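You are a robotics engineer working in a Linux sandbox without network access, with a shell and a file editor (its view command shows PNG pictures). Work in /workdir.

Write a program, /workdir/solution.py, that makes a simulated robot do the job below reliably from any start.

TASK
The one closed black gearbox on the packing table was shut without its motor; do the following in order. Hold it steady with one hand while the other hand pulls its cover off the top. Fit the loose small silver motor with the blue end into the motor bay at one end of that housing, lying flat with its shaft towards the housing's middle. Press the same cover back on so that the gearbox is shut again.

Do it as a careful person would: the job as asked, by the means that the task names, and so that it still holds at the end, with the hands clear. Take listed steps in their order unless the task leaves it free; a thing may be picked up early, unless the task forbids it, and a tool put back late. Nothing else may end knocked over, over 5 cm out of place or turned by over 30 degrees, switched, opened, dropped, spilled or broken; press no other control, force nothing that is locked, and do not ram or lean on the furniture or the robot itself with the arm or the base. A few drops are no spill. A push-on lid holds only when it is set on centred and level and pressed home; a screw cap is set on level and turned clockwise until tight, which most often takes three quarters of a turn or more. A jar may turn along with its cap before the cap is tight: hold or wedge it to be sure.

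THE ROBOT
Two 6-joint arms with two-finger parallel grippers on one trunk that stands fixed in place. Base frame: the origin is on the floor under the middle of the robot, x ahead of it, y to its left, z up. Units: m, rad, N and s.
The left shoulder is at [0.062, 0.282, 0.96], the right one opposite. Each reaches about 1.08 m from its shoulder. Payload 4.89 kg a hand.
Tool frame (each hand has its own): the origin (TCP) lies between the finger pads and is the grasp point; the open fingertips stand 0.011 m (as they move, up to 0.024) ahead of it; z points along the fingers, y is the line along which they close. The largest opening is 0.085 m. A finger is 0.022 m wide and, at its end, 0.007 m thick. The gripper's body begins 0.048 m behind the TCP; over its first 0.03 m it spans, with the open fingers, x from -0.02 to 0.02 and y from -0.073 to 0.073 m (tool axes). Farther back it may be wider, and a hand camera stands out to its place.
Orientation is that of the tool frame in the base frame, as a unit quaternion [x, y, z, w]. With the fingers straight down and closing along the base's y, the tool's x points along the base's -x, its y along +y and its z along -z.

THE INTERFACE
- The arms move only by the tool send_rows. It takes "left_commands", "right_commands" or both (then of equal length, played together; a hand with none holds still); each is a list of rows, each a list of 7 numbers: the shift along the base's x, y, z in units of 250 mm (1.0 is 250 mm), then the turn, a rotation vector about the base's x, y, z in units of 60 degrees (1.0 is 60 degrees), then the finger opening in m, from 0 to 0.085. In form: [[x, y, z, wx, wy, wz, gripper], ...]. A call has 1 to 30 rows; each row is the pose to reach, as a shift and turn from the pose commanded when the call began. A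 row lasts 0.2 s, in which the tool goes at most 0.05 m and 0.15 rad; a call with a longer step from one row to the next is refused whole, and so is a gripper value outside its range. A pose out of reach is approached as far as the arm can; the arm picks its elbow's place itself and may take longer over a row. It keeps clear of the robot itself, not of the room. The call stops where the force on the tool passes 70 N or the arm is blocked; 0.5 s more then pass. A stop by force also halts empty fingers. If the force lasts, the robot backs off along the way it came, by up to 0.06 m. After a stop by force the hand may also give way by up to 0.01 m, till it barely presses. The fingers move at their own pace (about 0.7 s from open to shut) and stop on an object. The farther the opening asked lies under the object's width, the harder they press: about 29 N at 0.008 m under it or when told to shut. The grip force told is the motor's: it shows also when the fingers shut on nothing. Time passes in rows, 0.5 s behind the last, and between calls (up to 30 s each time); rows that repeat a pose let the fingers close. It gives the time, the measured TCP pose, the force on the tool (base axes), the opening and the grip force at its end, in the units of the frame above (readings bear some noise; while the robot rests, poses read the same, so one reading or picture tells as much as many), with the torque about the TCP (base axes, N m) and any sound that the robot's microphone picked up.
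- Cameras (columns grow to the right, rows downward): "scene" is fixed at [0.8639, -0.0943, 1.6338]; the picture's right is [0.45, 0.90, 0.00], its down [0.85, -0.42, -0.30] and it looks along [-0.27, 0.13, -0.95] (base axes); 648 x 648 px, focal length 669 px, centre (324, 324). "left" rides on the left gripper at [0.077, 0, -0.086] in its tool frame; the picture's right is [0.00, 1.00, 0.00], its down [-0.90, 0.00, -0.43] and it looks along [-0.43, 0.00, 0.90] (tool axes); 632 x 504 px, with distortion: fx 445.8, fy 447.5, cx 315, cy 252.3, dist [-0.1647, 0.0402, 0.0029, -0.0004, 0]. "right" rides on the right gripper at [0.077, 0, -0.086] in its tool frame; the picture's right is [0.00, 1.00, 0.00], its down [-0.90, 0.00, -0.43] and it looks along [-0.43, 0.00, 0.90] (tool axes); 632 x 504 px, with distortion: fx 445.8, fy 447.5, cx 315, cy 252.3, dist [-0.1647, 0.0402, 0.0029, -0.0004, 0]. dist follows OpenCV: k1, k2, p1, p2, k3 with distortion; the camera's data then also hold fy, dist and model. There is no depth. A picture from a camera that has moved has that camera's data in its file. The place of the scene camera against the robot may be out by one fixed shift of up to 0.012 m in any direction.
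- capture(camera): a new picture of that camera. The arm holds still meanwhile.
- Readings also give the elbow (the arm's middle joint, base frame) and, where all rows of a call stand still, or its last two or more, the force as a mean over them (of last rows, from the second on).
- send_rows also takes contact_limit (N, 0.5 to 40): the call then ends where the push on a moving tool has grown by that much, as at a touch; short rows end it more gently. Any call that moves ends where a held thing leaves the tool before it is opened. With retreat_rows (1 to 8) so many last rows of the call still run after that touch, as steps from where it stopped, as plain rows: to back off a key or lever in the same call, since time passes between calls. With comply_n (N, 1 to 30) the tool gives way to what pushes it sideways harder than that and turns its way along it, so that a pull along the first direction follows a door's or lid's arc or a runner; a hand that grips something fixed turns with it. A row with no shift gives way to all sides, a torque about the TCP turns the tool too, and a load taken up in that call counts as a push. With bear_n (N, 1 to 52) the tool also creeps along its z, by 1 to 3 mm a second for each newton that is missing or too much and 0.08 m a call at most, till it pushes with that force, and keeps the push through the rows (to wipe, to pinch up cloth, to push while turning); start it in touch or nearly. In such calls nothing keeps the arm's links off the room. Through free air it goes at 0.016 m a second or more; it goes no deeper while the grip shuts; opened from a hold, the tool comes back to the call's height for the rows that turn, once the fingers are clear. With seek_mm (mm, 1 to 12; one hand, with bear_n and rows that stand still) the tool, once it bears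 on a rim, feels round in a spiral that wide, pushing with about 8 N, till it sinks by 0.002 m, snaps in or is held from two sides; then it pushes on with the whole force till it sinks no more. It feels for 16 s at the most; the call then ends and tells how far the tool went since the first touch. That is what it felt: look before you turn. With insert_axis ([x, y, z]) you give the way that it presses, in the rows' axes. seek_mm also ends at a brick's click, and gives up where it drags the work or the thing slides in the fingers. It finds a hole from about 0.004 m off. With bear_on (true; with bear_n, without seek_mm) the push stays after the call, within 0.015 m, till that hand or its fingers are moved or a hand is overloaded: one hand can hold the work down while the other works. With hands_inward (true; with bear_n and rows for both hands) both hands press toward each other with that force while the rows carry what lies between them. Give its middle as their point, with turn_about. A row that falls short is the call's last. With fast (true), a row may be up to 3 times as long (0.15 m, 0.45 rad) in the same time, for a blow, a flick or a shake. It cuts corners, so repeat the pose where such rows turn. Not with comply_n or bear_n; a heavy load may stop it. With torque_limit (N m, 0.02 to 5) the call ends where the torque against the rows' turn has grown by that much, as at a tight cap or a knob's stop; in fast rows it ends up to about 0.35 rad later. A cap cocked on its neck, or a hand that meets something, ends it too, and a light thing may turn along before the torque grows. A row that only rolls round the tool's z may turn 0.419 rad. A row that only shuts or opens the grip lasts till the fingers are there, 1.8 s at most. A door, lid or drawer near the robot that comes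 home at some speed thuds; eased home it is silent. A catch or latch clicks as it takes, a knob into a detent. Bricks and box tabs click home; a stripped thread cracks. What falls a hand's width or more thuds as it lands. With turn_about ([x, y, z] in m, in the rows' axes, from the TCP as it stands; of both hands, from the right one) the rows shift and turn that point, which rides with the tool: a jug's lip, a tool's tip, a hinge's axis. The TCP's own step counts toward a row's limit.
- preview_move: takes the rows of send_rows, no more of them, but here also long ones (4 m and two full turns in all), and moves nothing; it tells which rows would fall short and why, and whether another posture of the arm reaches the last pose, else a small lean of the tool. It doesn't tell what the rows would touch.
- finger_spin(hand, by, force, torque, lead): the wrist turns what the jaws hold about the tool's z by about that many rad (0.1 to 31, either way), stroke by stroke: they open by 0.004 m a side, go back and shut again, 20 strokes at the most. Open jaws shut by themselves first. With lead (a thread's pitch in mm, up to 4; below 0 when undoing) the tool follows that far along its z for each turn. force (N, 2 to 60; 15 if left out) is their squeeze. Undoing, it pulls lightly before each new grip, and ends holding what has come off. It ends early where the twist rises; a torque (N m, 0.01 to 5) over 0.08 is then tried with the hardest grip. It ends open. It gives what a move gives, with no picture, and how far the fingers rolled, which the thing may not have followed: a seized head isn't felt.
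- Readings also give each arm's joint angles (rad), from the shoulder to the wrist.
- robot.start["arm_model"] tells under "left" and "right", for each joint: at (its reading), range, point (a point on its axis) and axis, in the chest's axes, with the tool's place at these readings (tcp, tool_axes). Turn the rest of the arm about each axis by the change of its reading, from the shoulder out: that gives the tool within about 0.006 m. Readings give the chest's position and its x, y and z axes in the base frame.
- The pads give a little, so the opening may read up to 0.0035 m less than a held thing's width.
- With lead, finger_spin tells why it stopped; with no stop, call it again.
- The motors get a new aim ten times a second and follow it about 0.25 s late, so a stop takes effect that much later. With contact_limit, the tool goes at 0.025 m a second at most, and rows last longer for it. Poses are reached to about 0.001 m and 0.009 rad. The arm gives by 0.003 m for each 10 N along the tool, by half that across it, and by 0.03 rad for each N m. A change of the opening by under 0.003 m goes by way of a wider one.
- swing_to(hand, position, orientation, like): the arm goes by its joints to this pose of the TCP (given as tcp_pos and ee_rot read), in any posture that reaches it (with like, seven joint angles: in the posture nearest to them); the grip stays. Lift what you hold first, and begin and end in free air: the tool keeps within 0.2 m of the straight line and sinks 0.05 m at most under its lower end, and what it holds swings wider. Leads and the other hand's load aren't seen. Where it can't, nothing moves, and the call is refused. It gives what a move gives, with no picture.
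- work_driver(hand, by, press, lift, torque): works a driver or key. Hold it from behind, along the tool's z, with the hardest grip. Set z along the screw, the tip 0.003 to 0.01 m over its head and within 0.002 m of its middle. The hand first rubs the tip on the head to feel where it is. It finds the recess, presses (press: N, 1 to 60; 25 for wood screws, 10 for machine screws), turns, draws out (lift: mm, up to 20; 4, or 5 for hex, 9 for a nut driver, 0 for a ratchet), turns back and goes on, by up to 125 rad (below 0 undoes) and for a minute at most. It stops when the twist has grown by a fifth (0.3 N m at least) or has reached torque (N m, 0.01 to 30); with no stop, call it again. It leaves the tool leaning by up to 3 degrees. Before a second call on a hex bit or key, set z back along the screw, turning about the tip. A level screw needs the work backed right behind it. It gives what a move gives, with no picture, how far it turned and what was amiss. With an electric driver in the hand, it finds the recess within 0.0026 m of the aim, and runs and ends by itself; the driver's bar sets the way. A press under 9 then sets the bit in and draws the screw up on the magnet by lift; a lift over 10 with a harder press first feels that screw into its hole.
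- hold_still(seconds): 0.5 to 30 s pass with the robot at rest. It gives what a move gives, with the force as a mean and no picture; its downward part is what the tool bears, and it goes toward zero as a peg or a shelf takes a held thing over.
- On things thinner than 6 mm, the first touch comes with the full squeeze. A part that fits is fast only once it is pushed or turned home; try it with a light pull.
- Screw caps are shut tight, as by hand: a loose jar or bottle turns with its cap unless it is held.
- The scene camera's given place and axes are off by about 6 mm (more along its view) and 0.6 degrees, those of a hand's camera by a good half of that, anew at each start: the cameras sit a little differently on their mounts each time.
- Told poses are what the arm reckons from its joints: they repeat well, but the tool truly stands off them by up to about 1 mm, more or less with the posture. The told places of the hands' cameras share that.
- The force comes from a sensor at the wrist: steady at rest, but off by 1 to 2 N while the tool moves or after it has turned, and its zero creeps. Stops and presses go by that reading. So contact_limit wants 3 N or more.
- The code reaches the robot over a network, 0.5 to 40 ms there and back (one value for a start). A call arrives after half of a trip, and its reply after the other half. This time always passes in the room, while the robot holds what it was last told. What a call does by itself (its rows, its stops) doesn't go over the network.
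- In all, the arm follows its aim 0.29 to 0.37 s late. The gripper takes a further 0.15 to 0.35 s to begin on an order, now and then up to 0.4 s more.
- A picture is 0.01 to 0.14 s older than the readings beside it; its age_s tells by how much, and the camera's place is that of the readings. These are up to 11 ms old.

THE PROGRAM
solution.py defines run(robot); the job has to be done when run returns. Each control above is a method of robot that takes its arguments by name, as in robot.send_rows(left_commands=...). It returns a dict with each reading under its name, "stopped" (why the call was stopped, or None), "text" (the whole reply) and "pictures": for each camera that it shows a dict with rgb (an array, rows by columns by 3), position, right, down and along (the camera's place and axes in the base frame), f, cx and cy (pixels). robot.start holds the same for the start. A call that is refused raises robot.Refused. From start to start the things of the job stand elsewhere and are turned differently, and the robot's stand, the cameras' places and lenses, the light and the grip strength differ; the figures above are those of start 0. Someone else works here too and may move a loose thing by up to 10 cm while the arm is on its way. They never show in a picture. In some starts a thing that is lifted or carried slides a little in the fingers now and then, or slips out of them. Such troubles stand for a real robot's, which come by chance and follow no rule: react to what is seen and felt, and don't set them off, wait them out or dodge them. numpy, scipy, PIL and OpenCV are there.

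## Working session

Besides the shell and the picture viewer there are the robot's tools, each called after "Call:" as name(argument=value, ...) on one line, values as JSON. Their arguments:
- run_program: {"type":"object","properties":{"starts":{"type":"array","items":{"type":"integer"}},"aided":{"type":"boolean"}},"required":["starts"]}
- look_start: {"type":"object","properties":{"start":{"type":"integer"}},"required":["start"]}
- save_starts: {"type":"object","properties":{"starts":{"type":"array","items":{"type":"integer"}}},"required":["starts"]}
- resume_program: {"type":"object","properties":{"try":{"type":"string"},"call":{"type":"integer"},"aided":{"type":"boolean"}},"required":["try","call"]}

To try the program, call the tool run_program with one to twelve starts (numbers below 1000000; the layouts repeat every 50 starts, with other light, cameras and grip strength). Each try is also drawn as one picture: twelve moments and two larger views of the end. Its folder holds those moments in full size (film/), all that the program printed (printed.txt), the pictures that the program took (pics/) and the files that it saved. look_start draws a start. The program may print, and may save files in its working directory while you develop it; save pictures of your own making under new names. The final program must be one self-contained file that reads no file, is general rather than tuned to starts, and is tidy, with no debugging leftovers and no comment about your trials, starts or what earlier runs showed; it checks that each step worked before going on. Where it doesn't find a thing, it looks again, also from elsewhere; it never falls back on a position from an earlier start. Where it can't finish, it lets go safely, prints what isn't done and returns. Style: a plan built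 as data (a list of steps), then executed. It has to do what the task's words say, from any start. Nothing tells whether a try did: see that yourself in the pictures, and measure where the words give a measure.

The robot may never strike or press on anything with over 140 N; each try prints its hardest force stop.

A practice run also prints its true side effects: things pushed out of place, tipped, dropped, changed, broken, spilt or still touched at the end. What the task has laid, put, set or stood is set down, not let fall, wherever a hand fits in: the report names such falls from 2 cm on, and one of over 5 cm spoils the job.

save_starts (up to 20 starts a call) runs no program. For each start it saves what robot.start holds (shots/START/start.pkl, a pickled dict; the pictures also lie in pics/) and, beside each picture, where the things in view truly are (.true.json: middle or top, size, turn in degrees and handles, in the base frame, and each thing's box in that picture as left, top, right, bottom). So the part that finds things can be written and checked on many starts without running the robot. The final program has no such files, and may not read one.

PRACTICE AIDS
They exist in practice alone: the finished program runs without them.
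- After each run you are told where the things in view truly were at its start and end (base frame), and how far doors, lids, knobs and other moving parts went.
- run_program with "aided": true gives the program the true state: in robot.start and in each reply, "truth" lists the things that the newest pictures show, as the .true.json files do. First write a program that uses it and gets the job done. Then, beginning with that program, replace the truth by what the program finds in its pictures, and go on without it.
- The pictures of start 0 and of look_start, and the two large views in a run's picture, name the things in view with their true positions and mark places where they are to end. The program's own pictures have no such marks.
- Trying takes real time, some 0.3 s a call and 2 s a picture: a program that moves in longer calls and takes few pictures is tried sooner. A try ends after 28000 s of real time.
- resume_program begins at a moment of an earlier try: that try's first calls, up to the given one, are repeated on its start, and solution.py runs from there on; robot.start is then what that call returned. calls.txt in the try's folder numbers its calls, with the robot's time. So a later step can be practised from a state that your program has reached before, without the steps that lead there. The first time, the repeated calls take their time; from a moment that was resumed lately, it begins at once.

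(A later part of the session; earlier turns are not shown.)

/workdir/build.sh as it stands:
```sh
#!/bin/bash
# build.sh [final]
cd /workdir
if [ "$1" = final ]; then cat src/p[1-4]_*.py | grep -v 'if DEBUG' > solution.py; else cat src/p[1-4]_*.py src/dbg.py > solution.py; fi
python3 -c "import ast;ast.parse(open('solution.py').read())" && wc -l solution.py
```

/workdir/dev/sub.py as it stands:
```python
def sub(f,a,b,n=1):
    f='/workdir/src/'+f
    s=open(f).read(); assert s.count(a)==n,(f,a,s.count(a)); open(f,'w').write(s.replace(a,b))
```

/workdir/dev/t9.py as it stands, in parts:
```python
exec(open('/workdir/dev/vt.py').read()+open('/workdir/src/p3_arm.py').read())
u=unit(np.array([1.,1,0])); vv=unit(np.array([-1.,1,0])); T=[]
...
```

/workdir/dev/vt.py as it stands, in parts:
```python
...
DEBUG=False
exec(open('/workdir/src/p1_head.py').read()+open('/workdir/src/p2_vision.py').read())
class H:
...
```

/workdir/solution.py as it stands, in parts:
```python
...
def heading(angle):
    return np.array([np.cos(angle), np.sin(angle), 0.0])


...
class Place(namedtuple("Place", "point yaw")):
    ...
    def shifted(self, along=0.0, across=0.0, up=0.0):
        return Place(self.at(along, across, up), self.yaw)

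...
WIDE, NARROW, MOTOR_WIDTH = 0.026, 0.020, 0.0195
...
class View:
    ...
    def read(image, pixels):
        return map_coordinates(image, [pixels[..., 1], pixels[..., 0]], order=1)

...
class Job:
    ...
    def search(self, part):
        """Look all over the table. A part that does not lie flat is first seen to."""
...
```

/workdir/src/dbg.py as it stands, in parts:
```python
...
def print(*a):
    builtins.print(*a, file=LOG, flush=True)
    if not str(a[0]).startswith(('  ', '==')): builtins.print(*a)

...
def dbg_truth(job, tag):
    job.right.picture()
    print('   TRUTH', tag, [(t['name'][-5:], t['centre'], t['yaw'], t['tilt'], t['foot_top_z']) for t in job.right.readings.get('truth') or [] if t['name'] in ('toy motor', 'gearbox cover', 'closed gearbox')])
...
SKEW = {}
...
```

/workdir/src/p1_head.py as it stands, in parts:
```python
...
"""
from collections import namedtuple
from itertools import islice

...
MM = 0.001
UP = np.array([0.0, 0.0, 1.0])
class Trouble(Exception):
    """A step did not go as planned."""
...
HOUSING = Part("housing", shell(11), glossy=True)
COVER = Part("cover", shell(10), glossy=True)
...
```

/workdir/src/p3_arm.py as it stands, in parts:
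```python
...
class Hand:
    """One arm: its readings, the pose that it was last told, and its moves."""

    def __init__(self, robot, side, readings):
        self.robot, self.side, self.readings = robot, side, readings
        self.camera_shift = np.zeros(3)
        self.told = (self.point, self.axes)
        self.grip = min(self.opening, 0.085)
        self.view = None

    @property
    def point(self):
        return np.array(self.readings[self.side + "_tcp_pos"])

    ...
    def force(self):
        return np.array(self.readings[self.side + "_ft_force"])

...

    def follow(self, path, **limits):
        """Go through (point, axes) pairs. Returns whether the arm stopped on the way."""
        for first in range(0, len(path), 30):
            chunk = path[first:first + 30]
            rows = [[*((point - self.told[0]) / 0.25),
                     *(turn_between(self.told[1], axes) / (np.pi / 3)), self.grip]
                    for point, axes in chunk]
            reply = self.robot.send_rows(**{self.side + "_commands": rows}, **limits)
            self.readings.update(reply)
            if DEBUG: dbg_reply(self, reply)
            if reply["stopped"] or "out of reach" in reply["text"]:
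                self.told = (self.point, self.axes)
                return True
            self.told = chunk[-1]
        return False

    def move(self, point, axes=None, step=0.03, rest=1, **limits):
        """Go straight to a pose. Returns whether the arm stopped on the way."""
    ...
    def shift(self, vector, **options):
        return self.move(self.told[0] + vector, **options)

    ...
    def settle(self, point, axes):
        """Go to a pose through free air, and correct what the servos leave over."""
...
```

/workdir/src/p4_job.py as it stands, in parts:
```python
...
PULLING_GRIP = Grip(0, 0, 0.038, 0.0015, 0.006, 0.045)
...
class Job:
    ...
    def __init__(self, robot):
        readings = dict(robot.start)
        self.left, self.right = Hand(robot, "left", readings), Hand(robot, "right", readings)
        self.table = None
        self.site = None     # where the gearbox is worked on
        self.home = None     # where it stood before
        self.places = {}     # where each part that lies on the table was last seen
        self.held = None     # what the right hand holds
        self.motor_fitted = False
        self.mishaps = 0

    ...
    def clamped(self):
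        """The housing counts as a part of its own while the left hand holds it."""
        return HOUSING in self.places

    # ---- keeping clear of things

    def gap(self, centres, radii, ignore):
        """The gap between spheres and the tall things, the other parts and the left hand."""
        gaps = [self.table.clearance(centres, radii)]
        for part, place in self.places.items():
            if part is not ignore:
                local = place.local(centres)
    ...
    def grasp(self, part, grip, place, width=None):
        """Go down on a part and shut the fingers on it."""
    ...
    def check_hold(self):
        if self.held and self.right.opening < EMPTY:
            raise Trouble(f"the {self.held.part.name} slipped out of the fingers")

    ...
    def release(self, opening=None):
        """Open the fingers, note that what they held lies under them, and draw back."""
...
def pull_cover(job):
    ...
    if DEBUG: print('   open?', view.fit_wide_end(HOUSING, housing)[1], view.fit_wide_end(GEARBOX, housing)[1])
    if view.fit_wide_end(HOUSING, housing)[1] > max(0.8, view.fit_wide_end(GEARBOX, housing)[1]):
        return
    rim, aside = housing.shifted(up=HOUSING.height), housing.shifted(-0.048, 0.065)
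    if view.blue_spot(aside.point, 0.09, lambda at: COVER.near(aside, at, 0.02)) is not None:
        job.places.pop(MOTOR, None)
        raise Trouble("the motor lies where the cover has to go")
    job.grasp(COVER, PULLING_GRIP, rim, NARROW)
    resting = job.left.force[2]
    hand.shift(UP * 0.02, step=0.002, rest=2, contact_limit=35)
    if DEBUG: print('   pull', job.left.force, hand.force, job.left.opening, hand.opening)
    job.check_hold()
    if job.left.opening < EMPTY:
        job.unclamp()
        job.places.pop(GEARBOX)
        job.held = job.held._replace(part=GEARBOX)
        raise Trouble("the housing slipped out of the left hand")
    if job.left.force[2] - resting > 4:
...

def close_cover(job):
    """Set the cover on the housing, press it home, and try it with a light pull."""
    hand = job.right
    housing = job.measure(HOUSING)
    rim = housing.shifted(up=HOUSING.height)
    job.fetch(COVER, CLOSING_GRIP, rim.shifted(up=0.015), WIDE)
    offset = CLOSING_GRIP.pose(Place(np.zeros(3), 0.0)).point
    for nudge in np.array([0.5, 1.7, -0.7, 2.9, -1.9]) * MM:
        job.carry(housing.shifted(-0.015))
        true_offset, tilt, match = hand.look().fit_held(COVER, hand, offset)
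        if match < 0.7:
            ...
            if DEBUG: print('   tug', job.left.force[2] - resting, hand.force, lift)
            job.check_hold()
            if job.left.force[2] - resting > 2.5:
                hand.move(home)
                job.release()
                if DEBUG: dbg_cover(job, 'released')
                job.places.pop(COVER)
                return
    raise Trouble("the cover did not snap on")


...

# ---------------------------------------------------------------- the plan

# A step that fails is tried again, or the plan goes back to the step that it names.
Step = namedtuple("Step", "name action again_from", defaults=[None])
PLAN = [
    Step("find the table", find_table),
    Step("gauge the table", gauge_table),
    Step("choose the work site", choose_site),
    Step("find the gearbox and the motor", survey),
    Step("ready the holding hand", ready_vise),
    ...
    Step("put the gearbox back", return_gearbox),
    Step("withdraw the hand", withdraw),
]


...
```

```bash
cd /workdir && for n in 042 044 045 046 047 048 049 050 051 052 053 054; do d=runs/${n}_start48; echo "=== $n $(stat -c %y $d/printed.txt | cut -c12-19) calls: $(wc -l < $d/calls.txt)"; head -c 900 $d/printed.txt; done; grep -h "heard" runs/*/log.txt | sed 's/.*heard/heard/; s/ \[.*//' | sort | uniq -c
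```

```text
=== 042 07:18:31 calls: 179
end of try: closed gearbox {'centre': [0.697, -0.053, 0.765], 'yaw': 45.0, 'tilt': 0, 'foot_top_z': [0.76, 0.771]}
end of try: toy motor {'centre': [0.67, -0.079, 0.77], 'yaw': 45.0, 'tilt': 0, 'foot_top_z': [0.762, 0.777]}
end of try: gearbox cover {'centre': [0.697, -0.053, 0.777], 'yaw': 45.0, 'tilt': 0, 'foot_top_z': [0.772, 0.782]}
width 0.026
hanging by the cover: closed gearbox {'centre': [0.697, -0.053, 0.765], 'yaw': 45.0, 'tilt': 0, 'foot_top_z': [0.76, 0.771]}
hanging by the cover: toy motor {'centre': [0.67, -0.079, 0.77], 'yaw': 45.0, 'tilt': 0, 'foot_top_z': [0.762, 0.777]}
hanging by the cover: gearbox cover {'centre': [0.697, -0.053, 0.792], 'yaw': 45.0, 'tilt': 0, 'foot_top_z': [0.787, 0.797]}
set down: closed gearbox {'centre': [0.697, -0.053, 0.765], 'yaw': 45.0, 'tilt': 0, 'foot_top_z': [0.76, 0.771]}
set down: toy motor {'centre': [0.67, -0.079, 0.77], 'yaw': 45.0, '=== 044 07:27:51 calls: 140
time: 235.2
left_tcp_pos: [0.5359, 0.2909, 0.7576]
left_ee_rot: [0.657, -0.264, 0.653, 0.268]
left_ft_force: [0.5, 1.4, -1.9]
left_mean force: [0.72, 1.25, -0.69]
left_torque: [0.11, 0.03, 0.0]
left_gripper_width: 0.02
left_grasp_force: 33.8
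right_tcp_pos: [0.5705, 0.2575, 0.7935]
right_ee_rot: [0.928, -0.374, 0.005, 0.001]
right_ft_force: [-1.7, -2.6, 9.8]
right_mean force: [-1.56, -2.77, 9.56]
right_torque: [0.0, 0.04, 0.01]
right_gripper_width: 0.026
right_grasp_force: 33.3
closed gearbox {'centre': [0.571, 0.256, 0.765], 'yaw': 136.0, 'tilt': 0, 'foot_top_z': [0.76, 0.771]}
toy motor {'centre': [0.598, 0.23, 0.77], 'yaw': 136.0, 'tilt': 0, 'foot_top_z': [0.762, 0.777]}
gearbox cover {'centre': [0.571, 0.257, 0.777], 'yaw': 136.0, 'tilt': 0, 'foot_top_z': [0.772, 0.782]}
=== 045 07:29:06 calls: 142
time: 238.1
left_tcp_pos: [0.5361, 0.2914, 0.7575]
left_ee_rot: [0.657, -0.263, 0.654, 0.268]
left_ft_force: [1.8, 1.7, 2.1]
left_torque: [-0.08, -0.2, 0.07]
left_gripper_width: 0.02
left_grasp_force: 33.7
right_tcp_pos: [0.5708, 0.2569, 0.7964]
right_ee_rot: [0.927, -0.374, 0.003, 0.002]
right_ft_force: [-2.5, -4.4, 3.9]
right_torque: [0.14, 0.2, 0.1]
right_gripper_width: 0.026
right_grasp_force: 33.2
closed gearbox {'centre': [0.571, 0.257, 0.766], 'yaw': 136.0, 'tilt': 0, 'foot_top_z': [0.76, 0.771]}
toy motor {'centre': [0.598, 0.231, 0.77], 'yaw': 136.0, 'tilt': 0, 'foot_top_z': [0.762, 0.778]}
gearbox cover {'centre': [0.571, 0.257, 0.776], 'yaw': 136.0, 'tilt': 0, 'foot_top_z': [0.771, 0.781]}
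=== 046 07:41:17 calls: 139
time: 232.3
left_tcp_pos: [0.536, 0.2908, 0.7576]
left_ee_rot: [0.657, -0.264, 0.654, 0.268]
left_ft_force: [0.3, 0.7, 0.1]
left_mean force: [0.29, 0.42, 0.37]
left_torque: [0.08, 0.04, -0.1]
left_gripper_width: 0.02
left_grasp_force: 33.8
right_tcp_pos: [0.5704, 0.2578, 0.8043]
right_ee_rot: [0.927, -0.375, 0.005, 0.002]
right_ft_force: [-0.2, 0.2, -0.3]
right_mean force: [-0.08, 0.33, -0.49]
right_torque: [0.01, -0.02, 0.0]
right_gripper_width: 0.026
right_grasp_force: 33.3
closed gearbox {'centre': [0.571, 0.256, 0.766], 'yaw': 136.0, 'tilt': 0, 'foot_top_z': [0.76, 0.771]}
toy motor {'centre': [0.598, 0.23, 0.77], 'yaw': 136.0, 'tilt': 0, 'foot_top_z': [0.762, 0.777]}
gearbox cover {'centre': [0.571, 0.258, 0.784], 'yaw': 136.0, 'tilt': 0, 'foot_top_z': [0.779, 0.79]}
=== 047 07:42:03 calls: 141
time: 237.1
left_tcp_pos: [0.536, 0.291, 0.7583]
left_ee_rot: [0.655, -0.263, 0.655, 0.268]
left_ft_force: [0.1, 1.3, 3.1]
left_mean force: [-0.11, 1.27, 2.51]
left_torque: [-0.04, -0.12, -0.05]
left_gripper_width: 0.02
left_grasp_force: 33.8
right_tcp_pos: [0.5707, 0.2567, 0.7969]
right_ee_rot: [0.927, -0.375, 0.004, 0.003]
right_ft_force: [0.8, -1.5, -2.4]
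right_mean force: [0.88, -1.52, -1.9]
right_torque: [0.06, 0.1, -0.01]
right_gripper_width: 0.026
right_grasp_force: 33.3
closed gearbox {'centre': [0.571, 0.256, 0.766], 'yaw': 136.0, 'tilt': 0, 'foot_top_z': [0.761, 0.772]}
toy motor {'centre': [0.598, 0.23, 0.771], 'yaw': 136.0, 'tilt': 0, 'foot_top_z': [0.763, 0.778]}
gearbox cover {'centre': [0.571, 0.257, 0.777], 'yaw': 136.0, 'tilt': 0, 'foot_top_z': [0.772, 0.782]}
=== 048 07:43:23 calls: 153
['stopped', 'text', 'time', 'left_tcp_pos', 'left_ee_rot', 'left_ft_force', 'left_torque', 'left_gripper_width', 'left_grasp_force', 'left_joint angles', 'left_elbow', 'right_tcp_pos', 'right_ee_rot', 'right_ft_force', 'right_torque', 'right_gripper_width', 'right_grasp_force', 'right_joint angles', 'right_elbow', "right joints allow a turn about the tool's z of", 'chest position', 'chest axes', 'truth', 'arm_model']
start [([0.571, 0.257, 0.766], 136.0, 0, [0.76, 0.771]), ([0.571, 0.257, 0.776], 136.0, 0, [0.771, 0.781])]
0 0.7967 0.7578 L [0.33, 2.06, 1.06] R [-0.41, -2.34, -0.89] ["right joints allow a turn about the tool's z of: [4.538, -1.396]"]
1 0.7975 0.7583 L [-0.04, 1.06, 3.51] R [0.0, -1.21, -3.54] ["right joints allow a turn about the tool's z of: [4.538, -1.396]"]
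2 0.798 0.7586 L [-0.9, 2.16, 5.1] R [1.0, -2.16, -5.42] ["right joints allow a turn about the tool's z of: [4.5=== 049 08:13:44 calls: 161
before [0.5798, 0.2483, 0.7862] 0.05 [0.6, 0.5, -0.5] [-0.03, 0.05, -0.02] []
before [([0.571, 0.256, 0.765], 136.0, 0, [0.76, 0.771]), ([0.571, 0.256, 0.776], 136.0, 0, [0.771, 0.781])]
grip [0.5799, 0.2483, 0.7862] 0.026 [-0.2, 0.3, 0.1] [-0.02, -0.04, -0.02] []
gripped [([0.571, 0.257, 0.766], 136.0, 0, [0.76, 0.771]), ([0.571, 0.257, 0.776], 136.0, 0, [0.771, 0.781])]
rise [0.5798, 0.2479, 0.8135] 0.026 [-0.3, -0.2, -1.4] [0.05, -0.05, -0.02] []
risen [([0.571, 0.256, 0.793], 136.0, 0, [0.787, 0.798]), ([0.571, 0.256, 0.803], 136.0, 0, [0.798, 0.808])]
=== 050 08:14:58 calls: 168
Pose(point=array([ 0.6872, -0.0615,  0.8137]), yaw=np.float64(0.7840379722391397), tilt=np.float64(0.0014044738078618675))
above home [([0.696, -0.053, 0.791], 45.0, 2, [0.784, 0.799]), ([0.696, -0.053, 0.802], 45.0, 2, [0.795, 0.809])]
    271.1 [0.6876, -0.062, 0.79] 0.026 [0.8, 0.7, 2.3] [-0.11, 0.15, 0.02] []
lowered [([0.696, -0.053, 0.768], 45.0, 2, [0.76, 0.775]), ([0.696, -0.054, 0.778], 45.0, 2, [0.771, 0.785])]
    272.5 [0.6875, -0.062, 0.7896] 0.026 [0.0, 0.1, 1.0] [-0.05, 0.03, -0.03] ['stopped in row 4 (right hand): the force on the tool changed']
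touched [([0.696, -0.054, 0.767], 45.0, 2, [0.76, 0.774]), ([0.696, -0.054, 0.778], 45.0, 2, [0.771, 0.784])]
    274.4 [0.6875, -0.0621, 0.7897] 0.0505 [-0.1, -0.2, 0.0] [0.05, -0.03, -0.03] []
opened [([0.696, -0.053, 0.765], 45.0, 0, [0.76, 0.771]), ([0.696, -0.053, 0.776], 45.0, 0, [0.771, 0.781])]
    276.2 [0.6875, -0.0619, === 051 08:16:15 calls: 174
at 268.9 [ 0.6872 -0.0615  0.8137] 0.026 [ 1.8  1.8 -1.5] [-0.24, 0.21, 0.02]
start [([0.696, -0.053, 0.791], 45.0, 2, [0.784, 0.799]), ([0.696, -0.053, 0.802], 45.0, 2, [0.795, 0.809])]
let go [([0.696, -0.054, 0.765], 45.0, 0, [0.76, 0.771]), ([0.696, -0.054, 0.776], 45.0, 0, [0.771, 0.781])]
lifted by the cover [([0.696, -0.054, 0.781], 45.0, 0, [0.775, 0.787]), ([0.696, -0.054, 0.792], 45.0, 0, [0.786, 0.797])]
COVER IS FAST
=== 052 08:17:06 calls: 177
at 272.3 [ 0.6873 -0.0619  0.7901] 0.026 [-0.1  0.2  1.2] [-0.09, 0.04, -0.02]
start [([0.696, -0.053, 0.768], 45.0, 2, [0.76, 0.775]), ([0.696, -0.053, 0.778], 45.0, 2, [0.771, 0.785])]
let go [([0.696, -0.053, 0.765], 45.0, 0, [0.76, 0.771]), ([0.696, -0.053, 0.776], 45.0, 0, [0.771, 0.781])]
lifted by the cover [([0.7, -0.055, 0.765], 41.0, 0, [0.76, 0.771]), ([0.7, -0.055, 0.776], 41.0, 0, [0.771, 0.781])]
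COVER IS LOOSE
=== 053 08:18:01 calls: 174
at 275.9 [ 0.6871 -0.062   0.8399] 0.0505 [-0.4 -0.4 -0.4] [0.04, -0.04, -0.05]
start [([0.696, -0.053, 0.765], 45.0, 0, [0.76, 0.771]), ([0.696, -0.053, 0.776], 45.0, 0, [0.771, 0.781])]
width 0.026
lifted by the cover, width 0.026 [([0.696, -0.053, 0.774], 45.0, 0, [0.768, 0.779]), ([0.696, -0.053, 0.784], 45.0, 0, [0.779, 0.789])]
COVER IS FAST
=== 054 08:18:47 calls: 177
at 272.3 [ 0.6873 -0.0619  0.7901] 0.026 [-0.1  0.2  1.2] [-0.09, 0.04, -0.02]
start [([0.696, -0.053, 0.768], 45.0, 2, [0.76, 0.775]), ([0.696, -0.053, 0.778], 45.0, 2, [0.771, 0.785])]
let go [([0.696, -0.053, 0.765], 45.0, 0, [0.76, 0.771]), ([0.696, -0.053, 0.776], 45.0, 0, [0.771, 0.781])]
width 0.026
lifted by the cover, width 0.026 [([0.696, -0.053, 0.773], 45.0, 0, [0.768, 0.779]), ([0.696, -0.053, 0.784], 45.0, 0, [0.779, 0.789])]
COVER IS FAST
     64 heard: pop
     54 heard: snap
```

```bash
cd /workdir
python3 - <<'E'
import glob,re
tot=0
for f in sorted(glob.glob('runs/*/log.txt')):
    t=open(f).read()
    if 'held' not in t: continue
    seq=[]
    for l in t.split('\n'):
        if l.startswith('   held'): seq.append('H')
        elif 'heard' in l: seq.append(re.search(r'heard: (\w+)',l).group(1)+('*' if 'CONTACT' in l else ''))
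        elif l.startswith('The motor is fitted'): seq.append('OK')
        elif l.startswith('Not done'): seq.append('FAIL')
    s=' '.join(seq)
    tot+=1
    if s!='pop H snap OK': print(f,s)
print(tot)
E
grep -h -A3 "^   held" runs/043_start48/log.txt | cut -c1-160; grep -l heard runs/*/printed.txt | head; grep -h "heard" runs/*/printed.txt | sed 's/.*heard/heard/' | cut -c1-40 | sort | uniq -c | sort -rn | head
```

```text
runs/022_start203/log.txt pop H H snap OK
runs/023_start105/log.txt pop FAIL
runs/027_start313/log.txt pop H snap FAIL
runs/035_start5434/log.txt pop H snap pop H snap OK
41
   held [-0.3  0.2 -0.3  0.9  0.1] 0.99
   >> 233.1 right heard: snap [0.5713 0.2563 0.7959] 0.026
   press 0.5 [ 0.8  0.2 -0.3] [-2.6 -3.7 12.5] left [ 1.6  2.7 -0.9] 0.3 offs [-0.1188  0.      0.2997] 0.015019182445934604
   tug 5.7 [ 0.  -1.6 -6.6] 0.003
runs/008_start1/printed.txt
runs/010_start29/printed.txt
runs/011_start29/printed.txt
runs/014_start29/printed.txt
runs/018_start1/printed.txt
runs/048_start48/printed.txt
      6 heard: pop
      1 heard: snap [0.5508 0.2409 0.7958] 0.026
      1 heard: snap
      1 heard: pop']
      1 heard: pop [0.5239 0.2672 0.816 ] 0.02
```

```bash
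cd /workdir && cp -r src bak/src_059 && cat dev/sub.py && python3 - <<'E'
import sys
sys.path.insert(0,'dev')
from sub import sub
sub('p1_head.py','from collections import namedtuple\n','import re\nfrom collections import namedtuple\n')
sub('p3_arm.py','''    def follow(self, path, **limits):''','''    def note(self, reply):
        """Keep a reply's readings, and add what it heard to the sounds so far."""
        self.readings.update(reply)
        for line in re.findall(r"^heard:(.*)", reply["text"], re.MULTILINE):
            self.readings["sounds"] += re.findall(r"\\w+", line)

    def follow(self, path, **limits):''')
sub('p3_arm.py','''            self.readings.update(reply)
            if DEBUG: dbg_reply''','''            self.note(reply)
            if DEBUG: dbg_reply''')
sub('p3_arm.py','''        self.readings.update(reply)
        self.told = (self.point, self.axes)
        if reply["stopped"] or np''','''        self.note(reply)
        self.told = (self.point, self.axes)
        if reply["stopped"] or np''')
sub('p3_arm.py','''        self.readings.update(reply)
        if DEBUG: dbg_picture''','''        self.note(reply)
        if DEBUG: dbg_picture''')
sub('p4_job.py','readings = dict(robot.start)','readings = dict(robot.start, sounds=[])')
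sub('p4_job.py','''        return HOUSING in self.places

''','''        return HOUSING in self.places

    @property
    def cover_snapped(self):
        """The cover pops as it comes off and snaps as it goes on; the last of these tells."""
        sounds = [sound for sound in self.right.readings["sounds"] if sound in ("pop", "snap")]
        return sounds[-1:] == ["snap"]

''')
sub('p4_job.py','''def close_cover(job):
    """Set the cover on the housing, press it home, and try it with a light pull."""
''','''def pressed_home(job, home):
    """Press the held cover down until it snaps. Returns whether it then bears a light pull."""
    hand, resting = job.right, job.left.force[2]
    for depth in (0.007, 0.01):
        if not job.cover_snapped:
            hand.move(home - UP * depth, step=0.002, rest=2, contact_limit=25)
            if DEBUG: print('   press', depth, hand.force, job.cover_snapped)
    for lift in np.arange(3, 11, 1.5) * MM:
        hand.move(home + UP * lift, step=0.003, rest=2)
        job.check_hold()
        if DEBUG: print('   tug', lift, round(job.left.force[2] - resting, 1), hand.force)
        if job.cover_snapped and job.left.force[2] - resting > 4:
            return True
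    return False


def close_cover(job):
    """Set the cover on the housing and press it home, if need be a little to and fro."""
''')
import re
t=open('src/p4_job.py').read()
i=t.index('        resting = job.left.force[2]\n        hand.move(home - UP * 0.007')
j=t.index('    raise Trouble("the cover did not snap on")')
print(t[i:j])
t=t[:i]+'''        if pressed_home(job, home):
            hand.move(home)
            job.release()
            job.places.pop(COVER)
            return
'''+t[j:]
open('src/p4_job.py','w').write(t)
sub('p4_job.py','''# ---------------------------------------------------------------- the plan
''','''def confirm_shut(job):
    if not job.cover_snapped:
        raise Trouble("the cover was heard to pop off again")


# ---------------------------------------------------------------- the plan
''')
sub('p4_job.py','''    Step("withdraw the hand", withdraw),
''','''    Step("withdraw the hand", withdraw),
    Step("leave the gearbox shut", confirm_shut, again_from=clear_site),
''')
E
grep -n "dbg_cover" src/p4_job.py; sed -n '/^def pressed_home/,/^# ---.*the plan/p' src/p4_job.py
```

```text
def sub(f,a,b,n=1):
    f='/workdir/src/'+f
    s=open(f).read(); assert s.count(a)==n,(f,a,s.count(a)); open(f,'w').write(s.replace(a,b))
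        resting = job.left.force[2]
        hand.move(home - UP * 0.007, step=0.002, rest=2, contact_limit=25)
        if DEBUG: print('   press', nudge * 1000, ((hand.point - home) * 1000).round(1), hand.force, 'left', job.left.force, resting, 'offs', (true_offset - offset) * 1000, tilt)
        if DEBUG: dbg_cover(job, 'pressed')
        for lift in np.array([3.0, 4.5, 6.0, 7.5]) * MM:
            hand.move(home + UP * lift, step=0.003, rest=2)
            if DEBUG: print('   tug', job.left.force[2] - resting, hand.force, lift)
            job.check_hold()
            if job.left.force[2] - resting > 2.5:
                hand.move(home)
                job.release()
                if DEBUG: dbg_cover(job, 'released')
                job.places.pop(COVER)
                return

def pressed_home(job, home):
    """Press the held cover down until it snaps. Returns whether it then bears a light pull."""
    hand, resting = job.right, job.left.force[2]
    for depth in (0.007, 0.01):
        if not job.cover_snapped:
            hand.move(home - UP * depth, step=0.002, rest=2, contact_limit=25)
            if DEBUG: print('   press', depth, hand.force, job.cover_snapped)
    for lift in np.arange(3, 11, 1.5) * MM:
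        hand.move(home + UP * lift, step=0.003, rest=2)
        job.check_hold()
        if DEBUG: print('   tug', lift, round(job.left.force[2] - resting, 1), hand.force)
        if job.cover_snapped and job.left.force[2] - resting > 4:
            return True
    return False


def close_cover(job):
    """Set the cover on the housing and press it home, if need be a little to and fro."""
    hand = job.right
    housing = job.measure(HOUSING)
    rim = housing.shifted(up=HOUSING.height)
    job.fetch(COVER, CLOSING_GRIP, rim.shifted(up=0.015), WIDE)
    offset = CLOSING_GRIP.pose(Place(np.zeros(3), 0.0)).point
    for nudge in np.array([0.5, 1.7, -0.7, 2.9, -1.9]) * MM:
        job.carry(housing.shifted(-0.015))
        true_offset, tilt, match = hand.look().fit_held(COVER, hand, offset)
        if match < 0.7:
            raise Trouble("the cover is not seen clearly in the fingers")
        home = rim.shifted(nudge).carry(true_offset)
        hand.settle(home + UP * 0.009, aim(housing.yaw, tilt))
        if pressed_home(job, home):
            hand.move(home)
            job.release()
            job.places.pop(COVER)
            return
    raise Trouble("the cover did not snap on")


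def return_gearbox(job):
    job.unclamp()
    job.relocate(GEARBOX, GEARBOX_GRIPS, [job.home], 0.01)


def withdraw(job):
    job.travel(job.within_reach(job.right.pose.moved(UP * 0.08)))


def confirm_shut(job):
    if not job.cover_snapped:
        raise Trouble("the cover was heard to pop off again")


# ---------------------------------------------------------------- the plan
```

```bash
cd /workdir && python3 - <<'E'
import sys
sys.path.insert(0,'dev')
from sub import sub
sub('p3_arm.py','''    """One arm: its readings, the pose that it was last told, and its moves."""

    def __init__(self, robot, side, readings):
        self.robot, self.side, self.readings = robot, side, readings
''','''    """One arm: the pose that it was last told, and its moves. Readings and sounds are shared."""

    def __init__(self, robot, side, readings, sounds):
        self.robot, self.side, self.readings, self.sounds = robot, side, readings, sounds
''')
sub('p3_arm.py','self.readings["sounds"] += re.findall(r"\\w+", line)','self.sounds.extend(re.findall(r"\\w+", line))')
sub('p4_job.py','''        readings = dict(robot.start, sounds=[])
        self.left, self.right = Hand(robot, "left", readings), Hand(robot, "right", readings)
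''','''        readings, self.sounds = dict(robot.start), []
        self.left = Hand(robot, "left", readings, self.sounds)
        self.right = Hand(robot, "right", readings, self.sounds)
''')
sub('p4_job.py','''        sounds = [sound for sound in self.right.readings["sounds"] if sound in ("pop", "snap")]
        return sounds[-1:] == ["snap"]''','''        return [sound for sound in self.sounds if sound in ("pop", "snap")][-1:] == ["snap"]''')
E
cat >> src/dbg.py <<'E'

ONCE = {}
def dbg_loosen(job):
    if ONCE.get('loosen'): return
    ONCE['loosen'] = True
    hand, housing = job.right, job.places[HOUSING]
    rim = housing.shifted(up=HOUSING.height)
    job.grasp(COVER, PULLING_GRIP, rim, NARROW)
    start = hand.told[0]
    hand.shift(UP * 0.02, step=0.002, rest=2, contact_limit=35)
    hand.settle(start + UP * 0.004, hand.told[1])
    hand.move(start + UP * 0.0005, step=0.001, rest=2)
    job.release(); job.places.pop(COVER)
    dbg_truth(job, 'loosened %s' % job.sounds)

_pressed_home = pressed_home
def dbg_misplace(job, home):
    if not ONCE.get('misplace'):
        ONCE['misplace'] = True
        home = home + heading(job.places[HOUSING].yaw) * 0.003
        job.right.settle(home + UP * 0.009, job.right.told[1])
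        print('   SKEW misplaced')
    return _pressed_home(job, home)
E
./build.sh && cat >> solution.py <<'E'
PLAN.insert([s.action for s in PLAN].index(return_gearbox), Step('loosen', dbg_loosen))
pressed_home = dbg_misplace
E
```

```text
1648 solution.py
```

Call:
run_program(starts=[48,9003,9017], aided=true)

```text
start 48: the program ran to its end; ended at 471 s after 295 calls; force stops 0; side effects: none; picture: runs/060_start48/film.png
truly, at the start (base frame, m): closed gearbox middle [0.693, -0.056, 0.765], turned 45.0 degrees; toy motor middle [0.537, 0.109, 0.768], turned -15.0 degrees; motor bay top [0.666, -0.084, 0.762], turned 45.0 degrees; top left spares cabinet drawer middle [0.861, 0.148, 1.008], slid to 0.0 (shut 0.0, open 0.125); second left spares cabinet drawer middle [0.861, 0.148, 0.935], slid to 0.0 (shut 0.0, open 0.125); third left spares cabinet drawer middle [0.861, 0.148, 0.862], slid to 0.0 (shut 0.0, open 0.125); gearbox cover middle [0.693, -0.056, 0.776], turned 45.0 degrees; second second spares cabinet drawer middle [0.929, 0.079, 0.935], slid to 0.0 (shut 0.0, open 0.125); bottom left spares cabinet drawer middle [0.861, 0.148, 0.789], slid to 0.0 (shut 0.0, open 0.125); third second spares cabinet drawer middle [0.929, 0.079, 0.862], slid to 0.0 (shut 0.0, open 0.125); packing box middle [1.054, -0.304, 0.79], turned -42.0 degrees; bottom second spares cabinet drawer middle [0.929, 0.079, 0.789], slid to 0.0 (shut 0.0, open 0.125)
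truly, at the end (base frame, m): closed gearbox middle [0.696, -0.053, 0.765], turned 45.0 degrees; toy motor middle [0.669, -0.08, 0.77], turned 46.0 degrees; motor bay top [0.669, -0.08, 0.762], turned 45.0 degrees; gearbox cover middle [0.696, -0.053, 0.776], turned 45.0 degrees; second left spares cabinet drawer middle [0.861, 0.148, 0.935], slid to 0.0 (shut 0.0, open 0.125); third left spares cabinet drawer middle [0.861, 0.148, 0.862], slid to 0.0 (shut 0.0, open 0.125); second second spares cabinet drawer middle [0.929, 0.079, 0.935], slid to 0.0 (shut 0.0, open 0.125); top left spares cabinet drawer middle [0.861, 0.148, 1.008], slid to 0.0 (shut 0.0, open 0.125); third second spares cabinet drawer middle [0.929, 0.079, 0.862], slid to 0.0 (shut 0.0, open 0.125); bottom left spares cabinet drawer middle [0.861, 0.148, 0.789], slid to 0.0 (shut 0.0, open 0.125); bottom second spares cabinet drawer middle [0.929, 0.079, 0.789], slid to 0.0 (shut 0.0, open 0.125); second third spares cabinet drawer middle [0.998, 0.011, 0.935], slid to 0.0 (shut 0.0, open 0.125); third third spares cabinet drawer middle [0.998, 0.011, 0.862], slid to 0.0 (shut 0.0, open 0.125); bottom third spares cabinet drawer middle [0.998, 0.011, 0.789], slid to 0.0 (shut 0.0, open 0.125); bottom right spares cabinet drawer middle [1.067, -0.058, 0.789], slid to 0.0 (shut 0.0, open 0.125)
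truly, parts that move: top left spares cabinet drawer slides from 0 (shut) to 125 (open) mm: 0 at the start, 0 to 0 on the way, 0 at the end; second left spares cabinet drawer slides from 0 (shut) to 125 (open) mm: 0 at the start, 0 to 0 on the way, 0 at the end; third left spares cabinet drawer slides from 0 (shut) to 125 (open) mm: 0 at the start, 0 to 0 on the way, 0 at the end; second second spares cabinet drawer slides from 0 (shut) to 125 (open) mm: 0 at the start, 0 to 0 on the way, 0 at the end; bottom left spares cabinet drawer slides from 0 (shut) to 125 (open) mm: 0 at the start, 0 to 0 on the way, 0 at the end; third second spares cabinet drawer slides from 0 (shut) to 125 (open) mm: 0 at the start, 0 to 0 on the way, 0 at the end; bottom second spares cabinet drawer slides from 0 (shut) to 125 (open) mm: 0 at the start, 0 to 0 on the way, 0 at the end; second third spares cabinet drawer slides from 0 (shut) to 125 (open) mm: 0 at the start, 0 to 0 on the way, 0 at the end
Could not leave the gearbox shut: the cover was heard to pop off again.
The motor is fitted and the gearbox is shut.

start 9003: the program ran to its end; ended at 476 s after 298 calls; force stops 0; side effects: none; picture: runs/060_start9003/film.png
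truly, at the start (base frame, m): closed gearbox middle [0.842, -0.134, 0.765], turned 45.0 degrees; toy motor middle [0.759, -0.052, 0.768], turned -163.0 degrees; motor bay top [0.814, -0.161, 0.762], turned 45.0 degrees; top left spares cabinet drawer middle [0.896, 0.183, 1.008], slid to 0.0 (shut 0.0, open 0.125); second left spares cabinet drawer middle [0.896, 0.183, 0.935], slid to 0.0 (shut 0.0, open 0.125); third left spares cabinet drawer middle [0.896, 0.183, 0.862], slid to 0.0 (shut 0.0, open 0.125); gearbox cover middle [0.842, -0.134, 0.776], turned 45.0 degrees; bottom left spares cabinet drawer middle [0.896, 0.183, 0.789], slid to 0.0 (shut 0.0, open 0.125); top second spares cabinet drawer middle [0.965, 0.115, 1.008], slid to 0.0 (shut 0.0, open 0.125); second second spares cabinet drawer middle [0.965, 0.115, 0.935], slid to 0.0 (shut 0.0, open 0.125)
truly, at the end (base frame, m): closed gearbox middle [0.845, -0.13, 0.765], turned 45.0 degrees; toy motor middle [0.817, -0.157, 0.77], turned 45.0 degrees; motor bay top [0.817, -0.158, 0.762], turned 45.0 degrees; gearbox cover middle [0.845, -0.13, 0.776], turned 46.0 degrees; second third spares cabinet drawer middle [1.033, 0.046, 0.935], slid to 0.0 (shut 0.0, open 0.125); toothed rack middle [1.005, 0.016, 0.775], turned -29.0 degrees; third third spares cabinet drawer middle [1.033, 0.046, 0.862], slid to 0.0 (shut 0.0, open 0.125); top third spares cabinet drawer middle [1.033, 0.046, 1.008], slid to 0.0 (shut 0.0, open 0.125); second second spares cabinet drawer middle [0.965, 0.115, 0.935], slid to 0.0 (shut 0.0, open 0.125); second right spares cabinet drawer middle [1.102, -0.023, 0.935], slid to 0.0 (shut 0.0, open 0.125); third second spares cabinet drawer middle [0.965, 0.115, 0.862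], slid to 0.0 (shut 0.0, open 0.125); top second spares cabinet drawer middle [0.965, 0.115, 1.008], slid to 0.0 (shut 0.0, open 0.125); third right spares cabinet drawer middle [1.102, -0.023, 0.862], slid to 0.0 (shut 0.0, open 0.125); bottom third spares cabinet drawer middle [1.033, 0.046, 0.789], slid to 0.0 (shut 0.0, open 0.125); toothed rack middle [1.033, 0.039, 0.775], turned -52.0 degrees; bottom second spares cabinet drawer middle [0.965, 0.115, 0.789], slid to 0.0 (shut 0.0, open 0.125)
truly, parts that move: top left spares cabinet drawer slides from 0 (shut) to 125 (open) mm: 0 at the start, 0 to 0 on the way, 0 at the end; second left spares cabinet drawer slides from 0 (shut) to 125 (open) mm: 0 at the start, 0 to 0 on the way, 0 at the end; third left spares cabinet drawer slides from 0 (shut) to 125 (open) mm: 0 at the start, 0 to 0 on the way, 0 at the end; bottom left spares cabinet drawer slides from 0 (shut) to 125 (open) mm: 0 at the start, 0 to 0 on the way, 0 at the end; top second spares cabinet drawer slides from 0 (shut) to 125 (open) mm: 0 at the start, 0 to 0 on the way, 0 at the end; second second spares cabinet drawer slides from 0 (shut) to 125 (open) mm: 0 at the start, 0 to 0 on the way, 0 at the end; third second spares cabinet drawer slides from 0 (shut) to 125 (open) mm: 0 at the start, 0 to 0 on the way, 0 at the end; bottom second spares cabinet drawer slides from 0 (shut) to 125 (open) mm: 0 at the start, 0 to 0 on the way, 0 at the end
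Could not leave the gearbox shut: the cover was heard to pop off again.
The motor is fitted and the gearbox is shut.

start 9017: the program ran to its end; ended at 321 s after 203 calls; force stops 0; side effects: none; picture: runs/060_start9017/film.png
truly, at the start (base frame, m): closed gearbox middle [0.776, -0.072, 0.765], turned 45.0 degrees; toy motor middle [0.84, 0.057, 0.768], turned 1.0 degrees; motor bay top [0.749, -0.1, 0.762], turned 45.0 degrees; gearbox cover middle [0.776, -0.072, 0.776], turned 45.0 degrees; third left spares cabinet drawer middle [0.932, 0.218, 0.862], slid to 0.0 (shut 0.0, open 0.125); bottom left spares cabinet drawer middle [0.932, 0.218, 0.789], slid to 0.0 (shut 0.0, open 0.125); second second spares cabinet drawer middle [1.0, 0.149, 0.935], slid to 0.0 (shut 0.0, open 0.125)
truly, at the end (base frame, m): closed gearbox middle [0.775, -0.073, 0.765], turned 45.0 degrees; toy motor middle [0.748, -0.1, 0.77], turned 44.0 degrees; motor bay top [0.748, -0.1, 0.762], turned 45.0 degrees; gearbox cover middle [0.775, -0.073, 0.776], turned 45.0 degrees; second second spares cabinet drawer middle [1.0, 0.149, 0.935], slid to 0.0 (shut 0.0, open 0.125); third second spares cabinet drawer middle [1.0, 0.149, 0.862], slid to 0.0 (shut 0.0, open 0.125); toothed rack middle [1.04, 0.051, 0.775], turned -29.0 degrees; second left spares cabinet drawer middle [0.932, 0.218, 0.935], slid to 0.0 (shut 0.0, open 0.125); third left spares cabinet drawer middle [0.932, 0.218, 0.862], slid to 0.0 (shut 0.0, open 0.125); third third spares cabinet drawer middle [1.069, 0.081, 0.862], slid to 0.0 (shut 0.0, open 0.125); bottom second spares cabinet drawer middle [1.0, 0.149, 0.789], slid to 0.0 (shut 0.0, open 0.125); bottom left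 spares cabinet drawer middle [0.932, 0.218, 0.789], slid to 0.0 (shut 0.0, open 0.125); bottom third spares cabinet drawer middle [1.069, 0.081, 0.789], slid to 0.0 (shut 0.0, open 0.125); third right spares cabinet drawer middle [1.137, 0.012, 0.862], slid to 0.0 (shut 0.0, open 0.125); bottom right spares cabinet drawer middle [1.137, 0.012, 0.789], slid to 0.0 (shut 0.0, open 0.125)
truly, parts that move: third left spares cabinet drawer slides from 0 (shut) to 125 (open) mm: 0 at the start, 0 to 0 on the way, 0 at the end; bottom left spares cabinet drawer slides from 0 (shut) to 125 (open) mm: 0 at the start, 0 to 0 on the way, 0 at the end; second second spares cabinet drawer slides from 0 (shut) to 125 (open) mm: 0 at the start, 0 to 0 on the way, 0 at the end; second left spares cabinet drawer slides from 0 (shut) to 125 (open) mm: 0 at the start, 0 to 0 on the way, 0 at the end; third second spares cabinet drawer slides from 0 (shut) to 125 (open) mm: 0 at the start, 0 to 0 on the way, 0 at the end; bottom second spares cabinet drawer slides from 0 (shut) to 125 (open) mm: 0 at the start, 0 to 0 on the way, 0 at the end; third third spares cabinet drawer slides from 0 (shut) to 125 (open) mm: 0 at the start, 0 to 0 on the way, 0 at the end; bottom third spares cabinet drawer slides from 0 (shut) to 125 (open) mm: 0 at the start, 0 to 0 on the way, 0 at the end
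Could not put the gearbox back: the gearbox slipped out of the fingers.
The motor is fitted and the gearbox is shut.
```

```bash
cd /workdir && for d in runs/060_*; do echo "== $d"; grep -E "heard|press |tug|held|SKEW|TRUTH|Could|fitted|grasp" $d/log.txt | cut -c1-190; done
```

```text
== runs/060_start48
   grasp motor [0.    0.    0.    0.002 0.008 0.038] 0.0192 err [-0.0004  0.0003  0.0003]
   grasp gearbox [ 0.     0.    -0.01   0.003  0.012  0.05 ] 0.026 err [-0.0003 -0.0001 -0.0002]
   grasp cover [0.    0.    0.038 0.002 0.006 0.045] 0.02 err [-0.0007  0.0003  0.0001]
   >> 158.4 right heard: pop [0.5444 0.2827 0.8163] 0.02
   grasp motor [0.    0.    0.002 0.006 0.008 0.04 ] 0.0195 err [ 0.0001  0.0001 -0.0001]
== press the cover back on 217.4
   grasp cover [0.    0.    0.    0.002 0.006 0.047] 0.026 err [-0.0005  0.0001 -0.0001]
   held [-0.9  0.4 -0.4  0.9  0.1] 0.99
   SKEW misplaced
   press 0.007 [-1.5 -1.  10.6] False
   press 0.01 [ 0.3 -0.4 16.4] False
   tug 0.003 0.7 [0.4 0.2 0.1]
   tug 0.0045000000000000005 0.4 [0.2 0.1 0. ]
   tug 0.006 0.5 [0.2 0.1 0.2]
   tug 0.0075 0.3 [ 0.2 -0.1  0.1]
   tug 0.009000000000000001 0.6 [0.1 0.2 0.3]
   tug 0.0105 0.4 [ 0.3 -0.3  0.1]
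   held [-0.7  0.2 -0.6  1.1  0.1] 0.99
   >> 263.9 right heard: snap [0.5709 0.2565 0.7958] 0.026
   press 0.007 [ 0.4 -4.8 11.5] True
   tug 0.003 2.0 [ 2.9 -2.5 -4.7]
   tug 0.0045000000000000005 3.5 [ 3.3 -2.  -6.2]
   tug 0.006 5.3 [ 3.6 -2.  -8.6]
   grasp cover [0.    0.    0.038 0.002 0.006 0.045] 0.02 err [ 0.0001  0.0002 -0.0004]
   >> 288.5 right heard: pop [0.5442 0.2821 0.8159] 0.02
   TRUTH loosened ['pop', 'snap', 'pop'] [('arbox', [0.571, 0.255, 0.766], 136.0, 0, [0.76, 0.771]), ('motor', [0.599, 0.229, 0.77], 136.0, 0, [0.762, 0.777]), ('cover', [0.572, 0.255, 0.777
   grasp gearbox [ 0.     0.    -0.01   0.003  0.012  0.05 ] 0.026 err [ 0.      0.0002 -0.0002]
Could not leave the gearbox shut: the cover was heard to pop off again.
   grasp gearbox [ 0.     0.    -0.01   0.003  0.012  0.05 ] 0.026 err [-0.0001  0.0001  0.0003]
   grasp cover [0.    0.    0.038 0.002 0.006 0.045] 0.02 err [-0.0006  0.      0.    ]
== press the cover back on 405.1
   grasp cover [0.    0.    0.    0.002 0.006 0.047] 0.026 err [0.0005 0.0001 0.0004]
   held [ 0.8  0.  -0.6  0.4  0.1] 0.99
   >> 430.4 right heard: snap [0.5715 0.2556 0.7963] 0.026
   press 0.007 [-2.2 -3.2 12.9] True
   tug 0.003 4.5 [ 1.  -0.3 -4.8]
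   grasp gearbox [ 0.     0.    -0.01   0.003  0.012  0.05 ] 0.026 err [ 0.0003 -0.0001 -0.0002]
The motor is fitted and the gearbox is shut.
== runs/060_start9003
   grasp gearbox [ 0.     0.    -0.01   0.003  0.012  0.05 ] 0.026 err [ 0.      0.0002 -0.0004]
   grasp cover [0.    0.    0.038 0.002 0.006 0.045] 0.02 err [ 0.0007  0.0003 -0.0005]
   >> 116.9 right heard: pop [0.546  0.286  0.8166] 0.02
   grasp motor [-3.142  0.     0.     0.002  0.008  0.038] 0.0192 err [-0.     -0.0002  0.0001]
   grasp motor [0.    0.    0.002 0.006 0.008 0.04 ] 0.0192 err [-0.      0.0003  0.0001]
== press the cover back on 213.8
   grasp cover [0.    0.    0.    0.002 0.006 0.047] 0.026 err [-0.0002 -0.0003 -0.0001]
   held [ 0.3 -0.3  0.1 -0.4 -0.1] 1.0
   SKEW misplaced
   press 0.007 [ 0.1 -0.6 11.8] False
   press 0.01 [-0.4 -0.4 18.2] False
   tug 0.003 -3.8 [0.1 0.6 0. ]
   tug 0.0045000000000000005 -3.6 [0.4 0.3 0. ]
   tug 0.006 -2.5 [ 0.5  0.8 -0.3]
   tug 0.0075 0.3 [ 0.4  0.7 -0.1]
   tug 0.009000000000000001 -3.8 [ 0.6  0.4 -0.2]
   tug 0.0105 -3.9 [ 0.2  0.9 -0.4]
   held [-0.1 -0.4 -0.3  0.2  0.1] 1.0
   >> 253.9 right heard: snap [0.5726 0.2598 0.7965] 0.026
   press 0.007 [ 0.  -6.1 13.3] True
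   tug 0.003 0.7 [ 2.4 -2.5 -3.7]
   tug 0.0045000000000000005 3.7 [ 2.9 -1.6 -6.8]
   tug 0.006 4.8 [ 4.8 -1.9 -8.7]
   grasp cover [0.    0.    0.038 0.002 0.006 0.045] 0.02 err [-0.0002 -0.0006 -0.0001]
   >> 279.0 right heard: pop [0.5457 0.2857 0.8165] 0.02
   TRUTH loosened ['pop', 'snap', 'pop'] [('arbox', [0.573, 0.259, 0.766], 135.0, 0, [0.76, 0.771]), ('motor', [0.6, 0.233, 0.77], 135.0, 0, [0.762, 0.777]), ('cover', [0.573, 0.259, 0.777],
   grasp gearbox [ 0.     0.    -0.01   0.003  0.012  0.05 ] 0.026 err [0.0006 0.0002 0.    ]
Could not leave the gearbox shut: the cover was heard to pop off again.
   grasp gearbox [ 0.     0.    -0.01   0.003  0.012  0.05 ] 0.026 err [ 0.0002 -0.0002 -0.0001]
   grasp cover [0.    0.    0.038 0.002 0.006 0.045] 0.02 err [-0.0002  0.     -0.0002]
== press the cover back on 407.9
   grasp cover [0.    0.    0.    0.002 0.006 0.047] 0.026 err [ 0.      0.0003 -0.0001]
   held [-0.3 -0.4  0.3 -0.1  0.4] 1.0
   >> 433.0 right heard: snap [0.5714 0.2599 0.7965] 0.026
   press 0.007 [-0.7 -4.3 13.5] True
   tug 0.003 1.6 [-0.1 -2.7 -2. ]
   tug 0.0045000000000000005 6.2 [ 0.4 -1.4 -6.9]
   grasp gearbox [ 0.     0.    -0.01   0.003  0.012  0.05 ] 0.026 err [ 0.0003 -0.0001 -0.0001]
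The motor is fitted and the gearbox is shut.
== runs/060_start9017
   grasp gearbox [ 0.     0.    -0.01   0.003  0.012  0.05 ] 0.026 err [ 0.0003 -0.0003 -0.0002]
   grasp cover [0.    0.    0.038 0.002 0.006 0.045] 0.0201 err [ 0.0002 -0.0003  0.0002]
   >> 114.5 right heard: pop [0.5451 0.2895 0.816 ] 0.0201
   grasp motor [0.    0.    0.002 0.006 0.008 0.04 ] 0.0196 err [-0.0005 -0.0003  0.0002]
== press the cover back on 178.3
   grasp cover [0.    0.    0.    0.002 0.006 0.047] 0.026 err [0.     0.0002 0.0002]
   held [-0.1  0.4 -0.5  0.2 -0.2] 1.0
   SKEW misplaced
   press 0.007 [-1.1  0.  11.2] False
   press 0.01 [-0.3 -0.8 15.9] False
   tug 0.003 0.0 [ 0.4 -0.4 -0.4]
   tug 0.0045000000000000005 0.0 [ 0.4 -0.1 -1. ]
   tug 0.006 -0.3 [ 0.4 -0.1 -0.8]
   tug 0.0075 0.3 [ 0.5  0.  -0.7]
   tug 0.009000000000000001 0.2 [ 0.2  0.  -0.8]
   tug 0.0105 0.0 [ 0.3 -0.1 -0.3]
   held [ 0.1  0.4 -0.4  0.3 -0.2] 1.0
   >> 226.0 right heard: snap [0.5703 0.2627 0.7965] 0.026
   press 0.007 [ 1.4 -2.3 12.4] True
   tug 0.003 2.4 [ 3.2 -1.  -3.2]
   tug 0.0045000000000000005 3.7 [ 3.1 -0.6 -5.2]
   tug 0.006 6.6 [ 3.4  0.2 -7.5]
   grasp cover [0.    0.    0.038 0.002 0.006 0.045] 0.0201 err [0.     0.0001 0.0003]
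   >> 246.4 right heard: pop [0.5439 0.2887 0.8168] 0.0201
   >> 248.9 right heard: snap [0.5444 0.2893 0.8008] 0.0201
   TRUTH loosened ['pop', 'snap', 'pop', 'snap'] [('arbox', [0.571, 0.262, 0.766], 134.0, 0, [0.76, 0.771]), ('motor', [0.597, 0.234, 0.77], 134.0, 0, [0.762, 0.777]), ('cover', [0.571, 0.26
   grasp gearbox [ 0.     0.    -0.01   0.003  0.012  0.05 ] 0.026 err [ 0.0003 -0.0009  0.0003]
   >> 278.6 right stopped in row 12 (right hand): the held thing left the tool; the commanded pose is now the measured one [0.6524 0.1205 0.8151] 0.0
Could not put the gearbox back: the gearbox slipped out of the fingers.
   grasp gearbox [ 0.     0.    -0.01   0.003  0.012  0.05 ] 0.026 err [-0.0003 -0.0003  0.0001]
The motor is fitted and the gearbox is shut.
```

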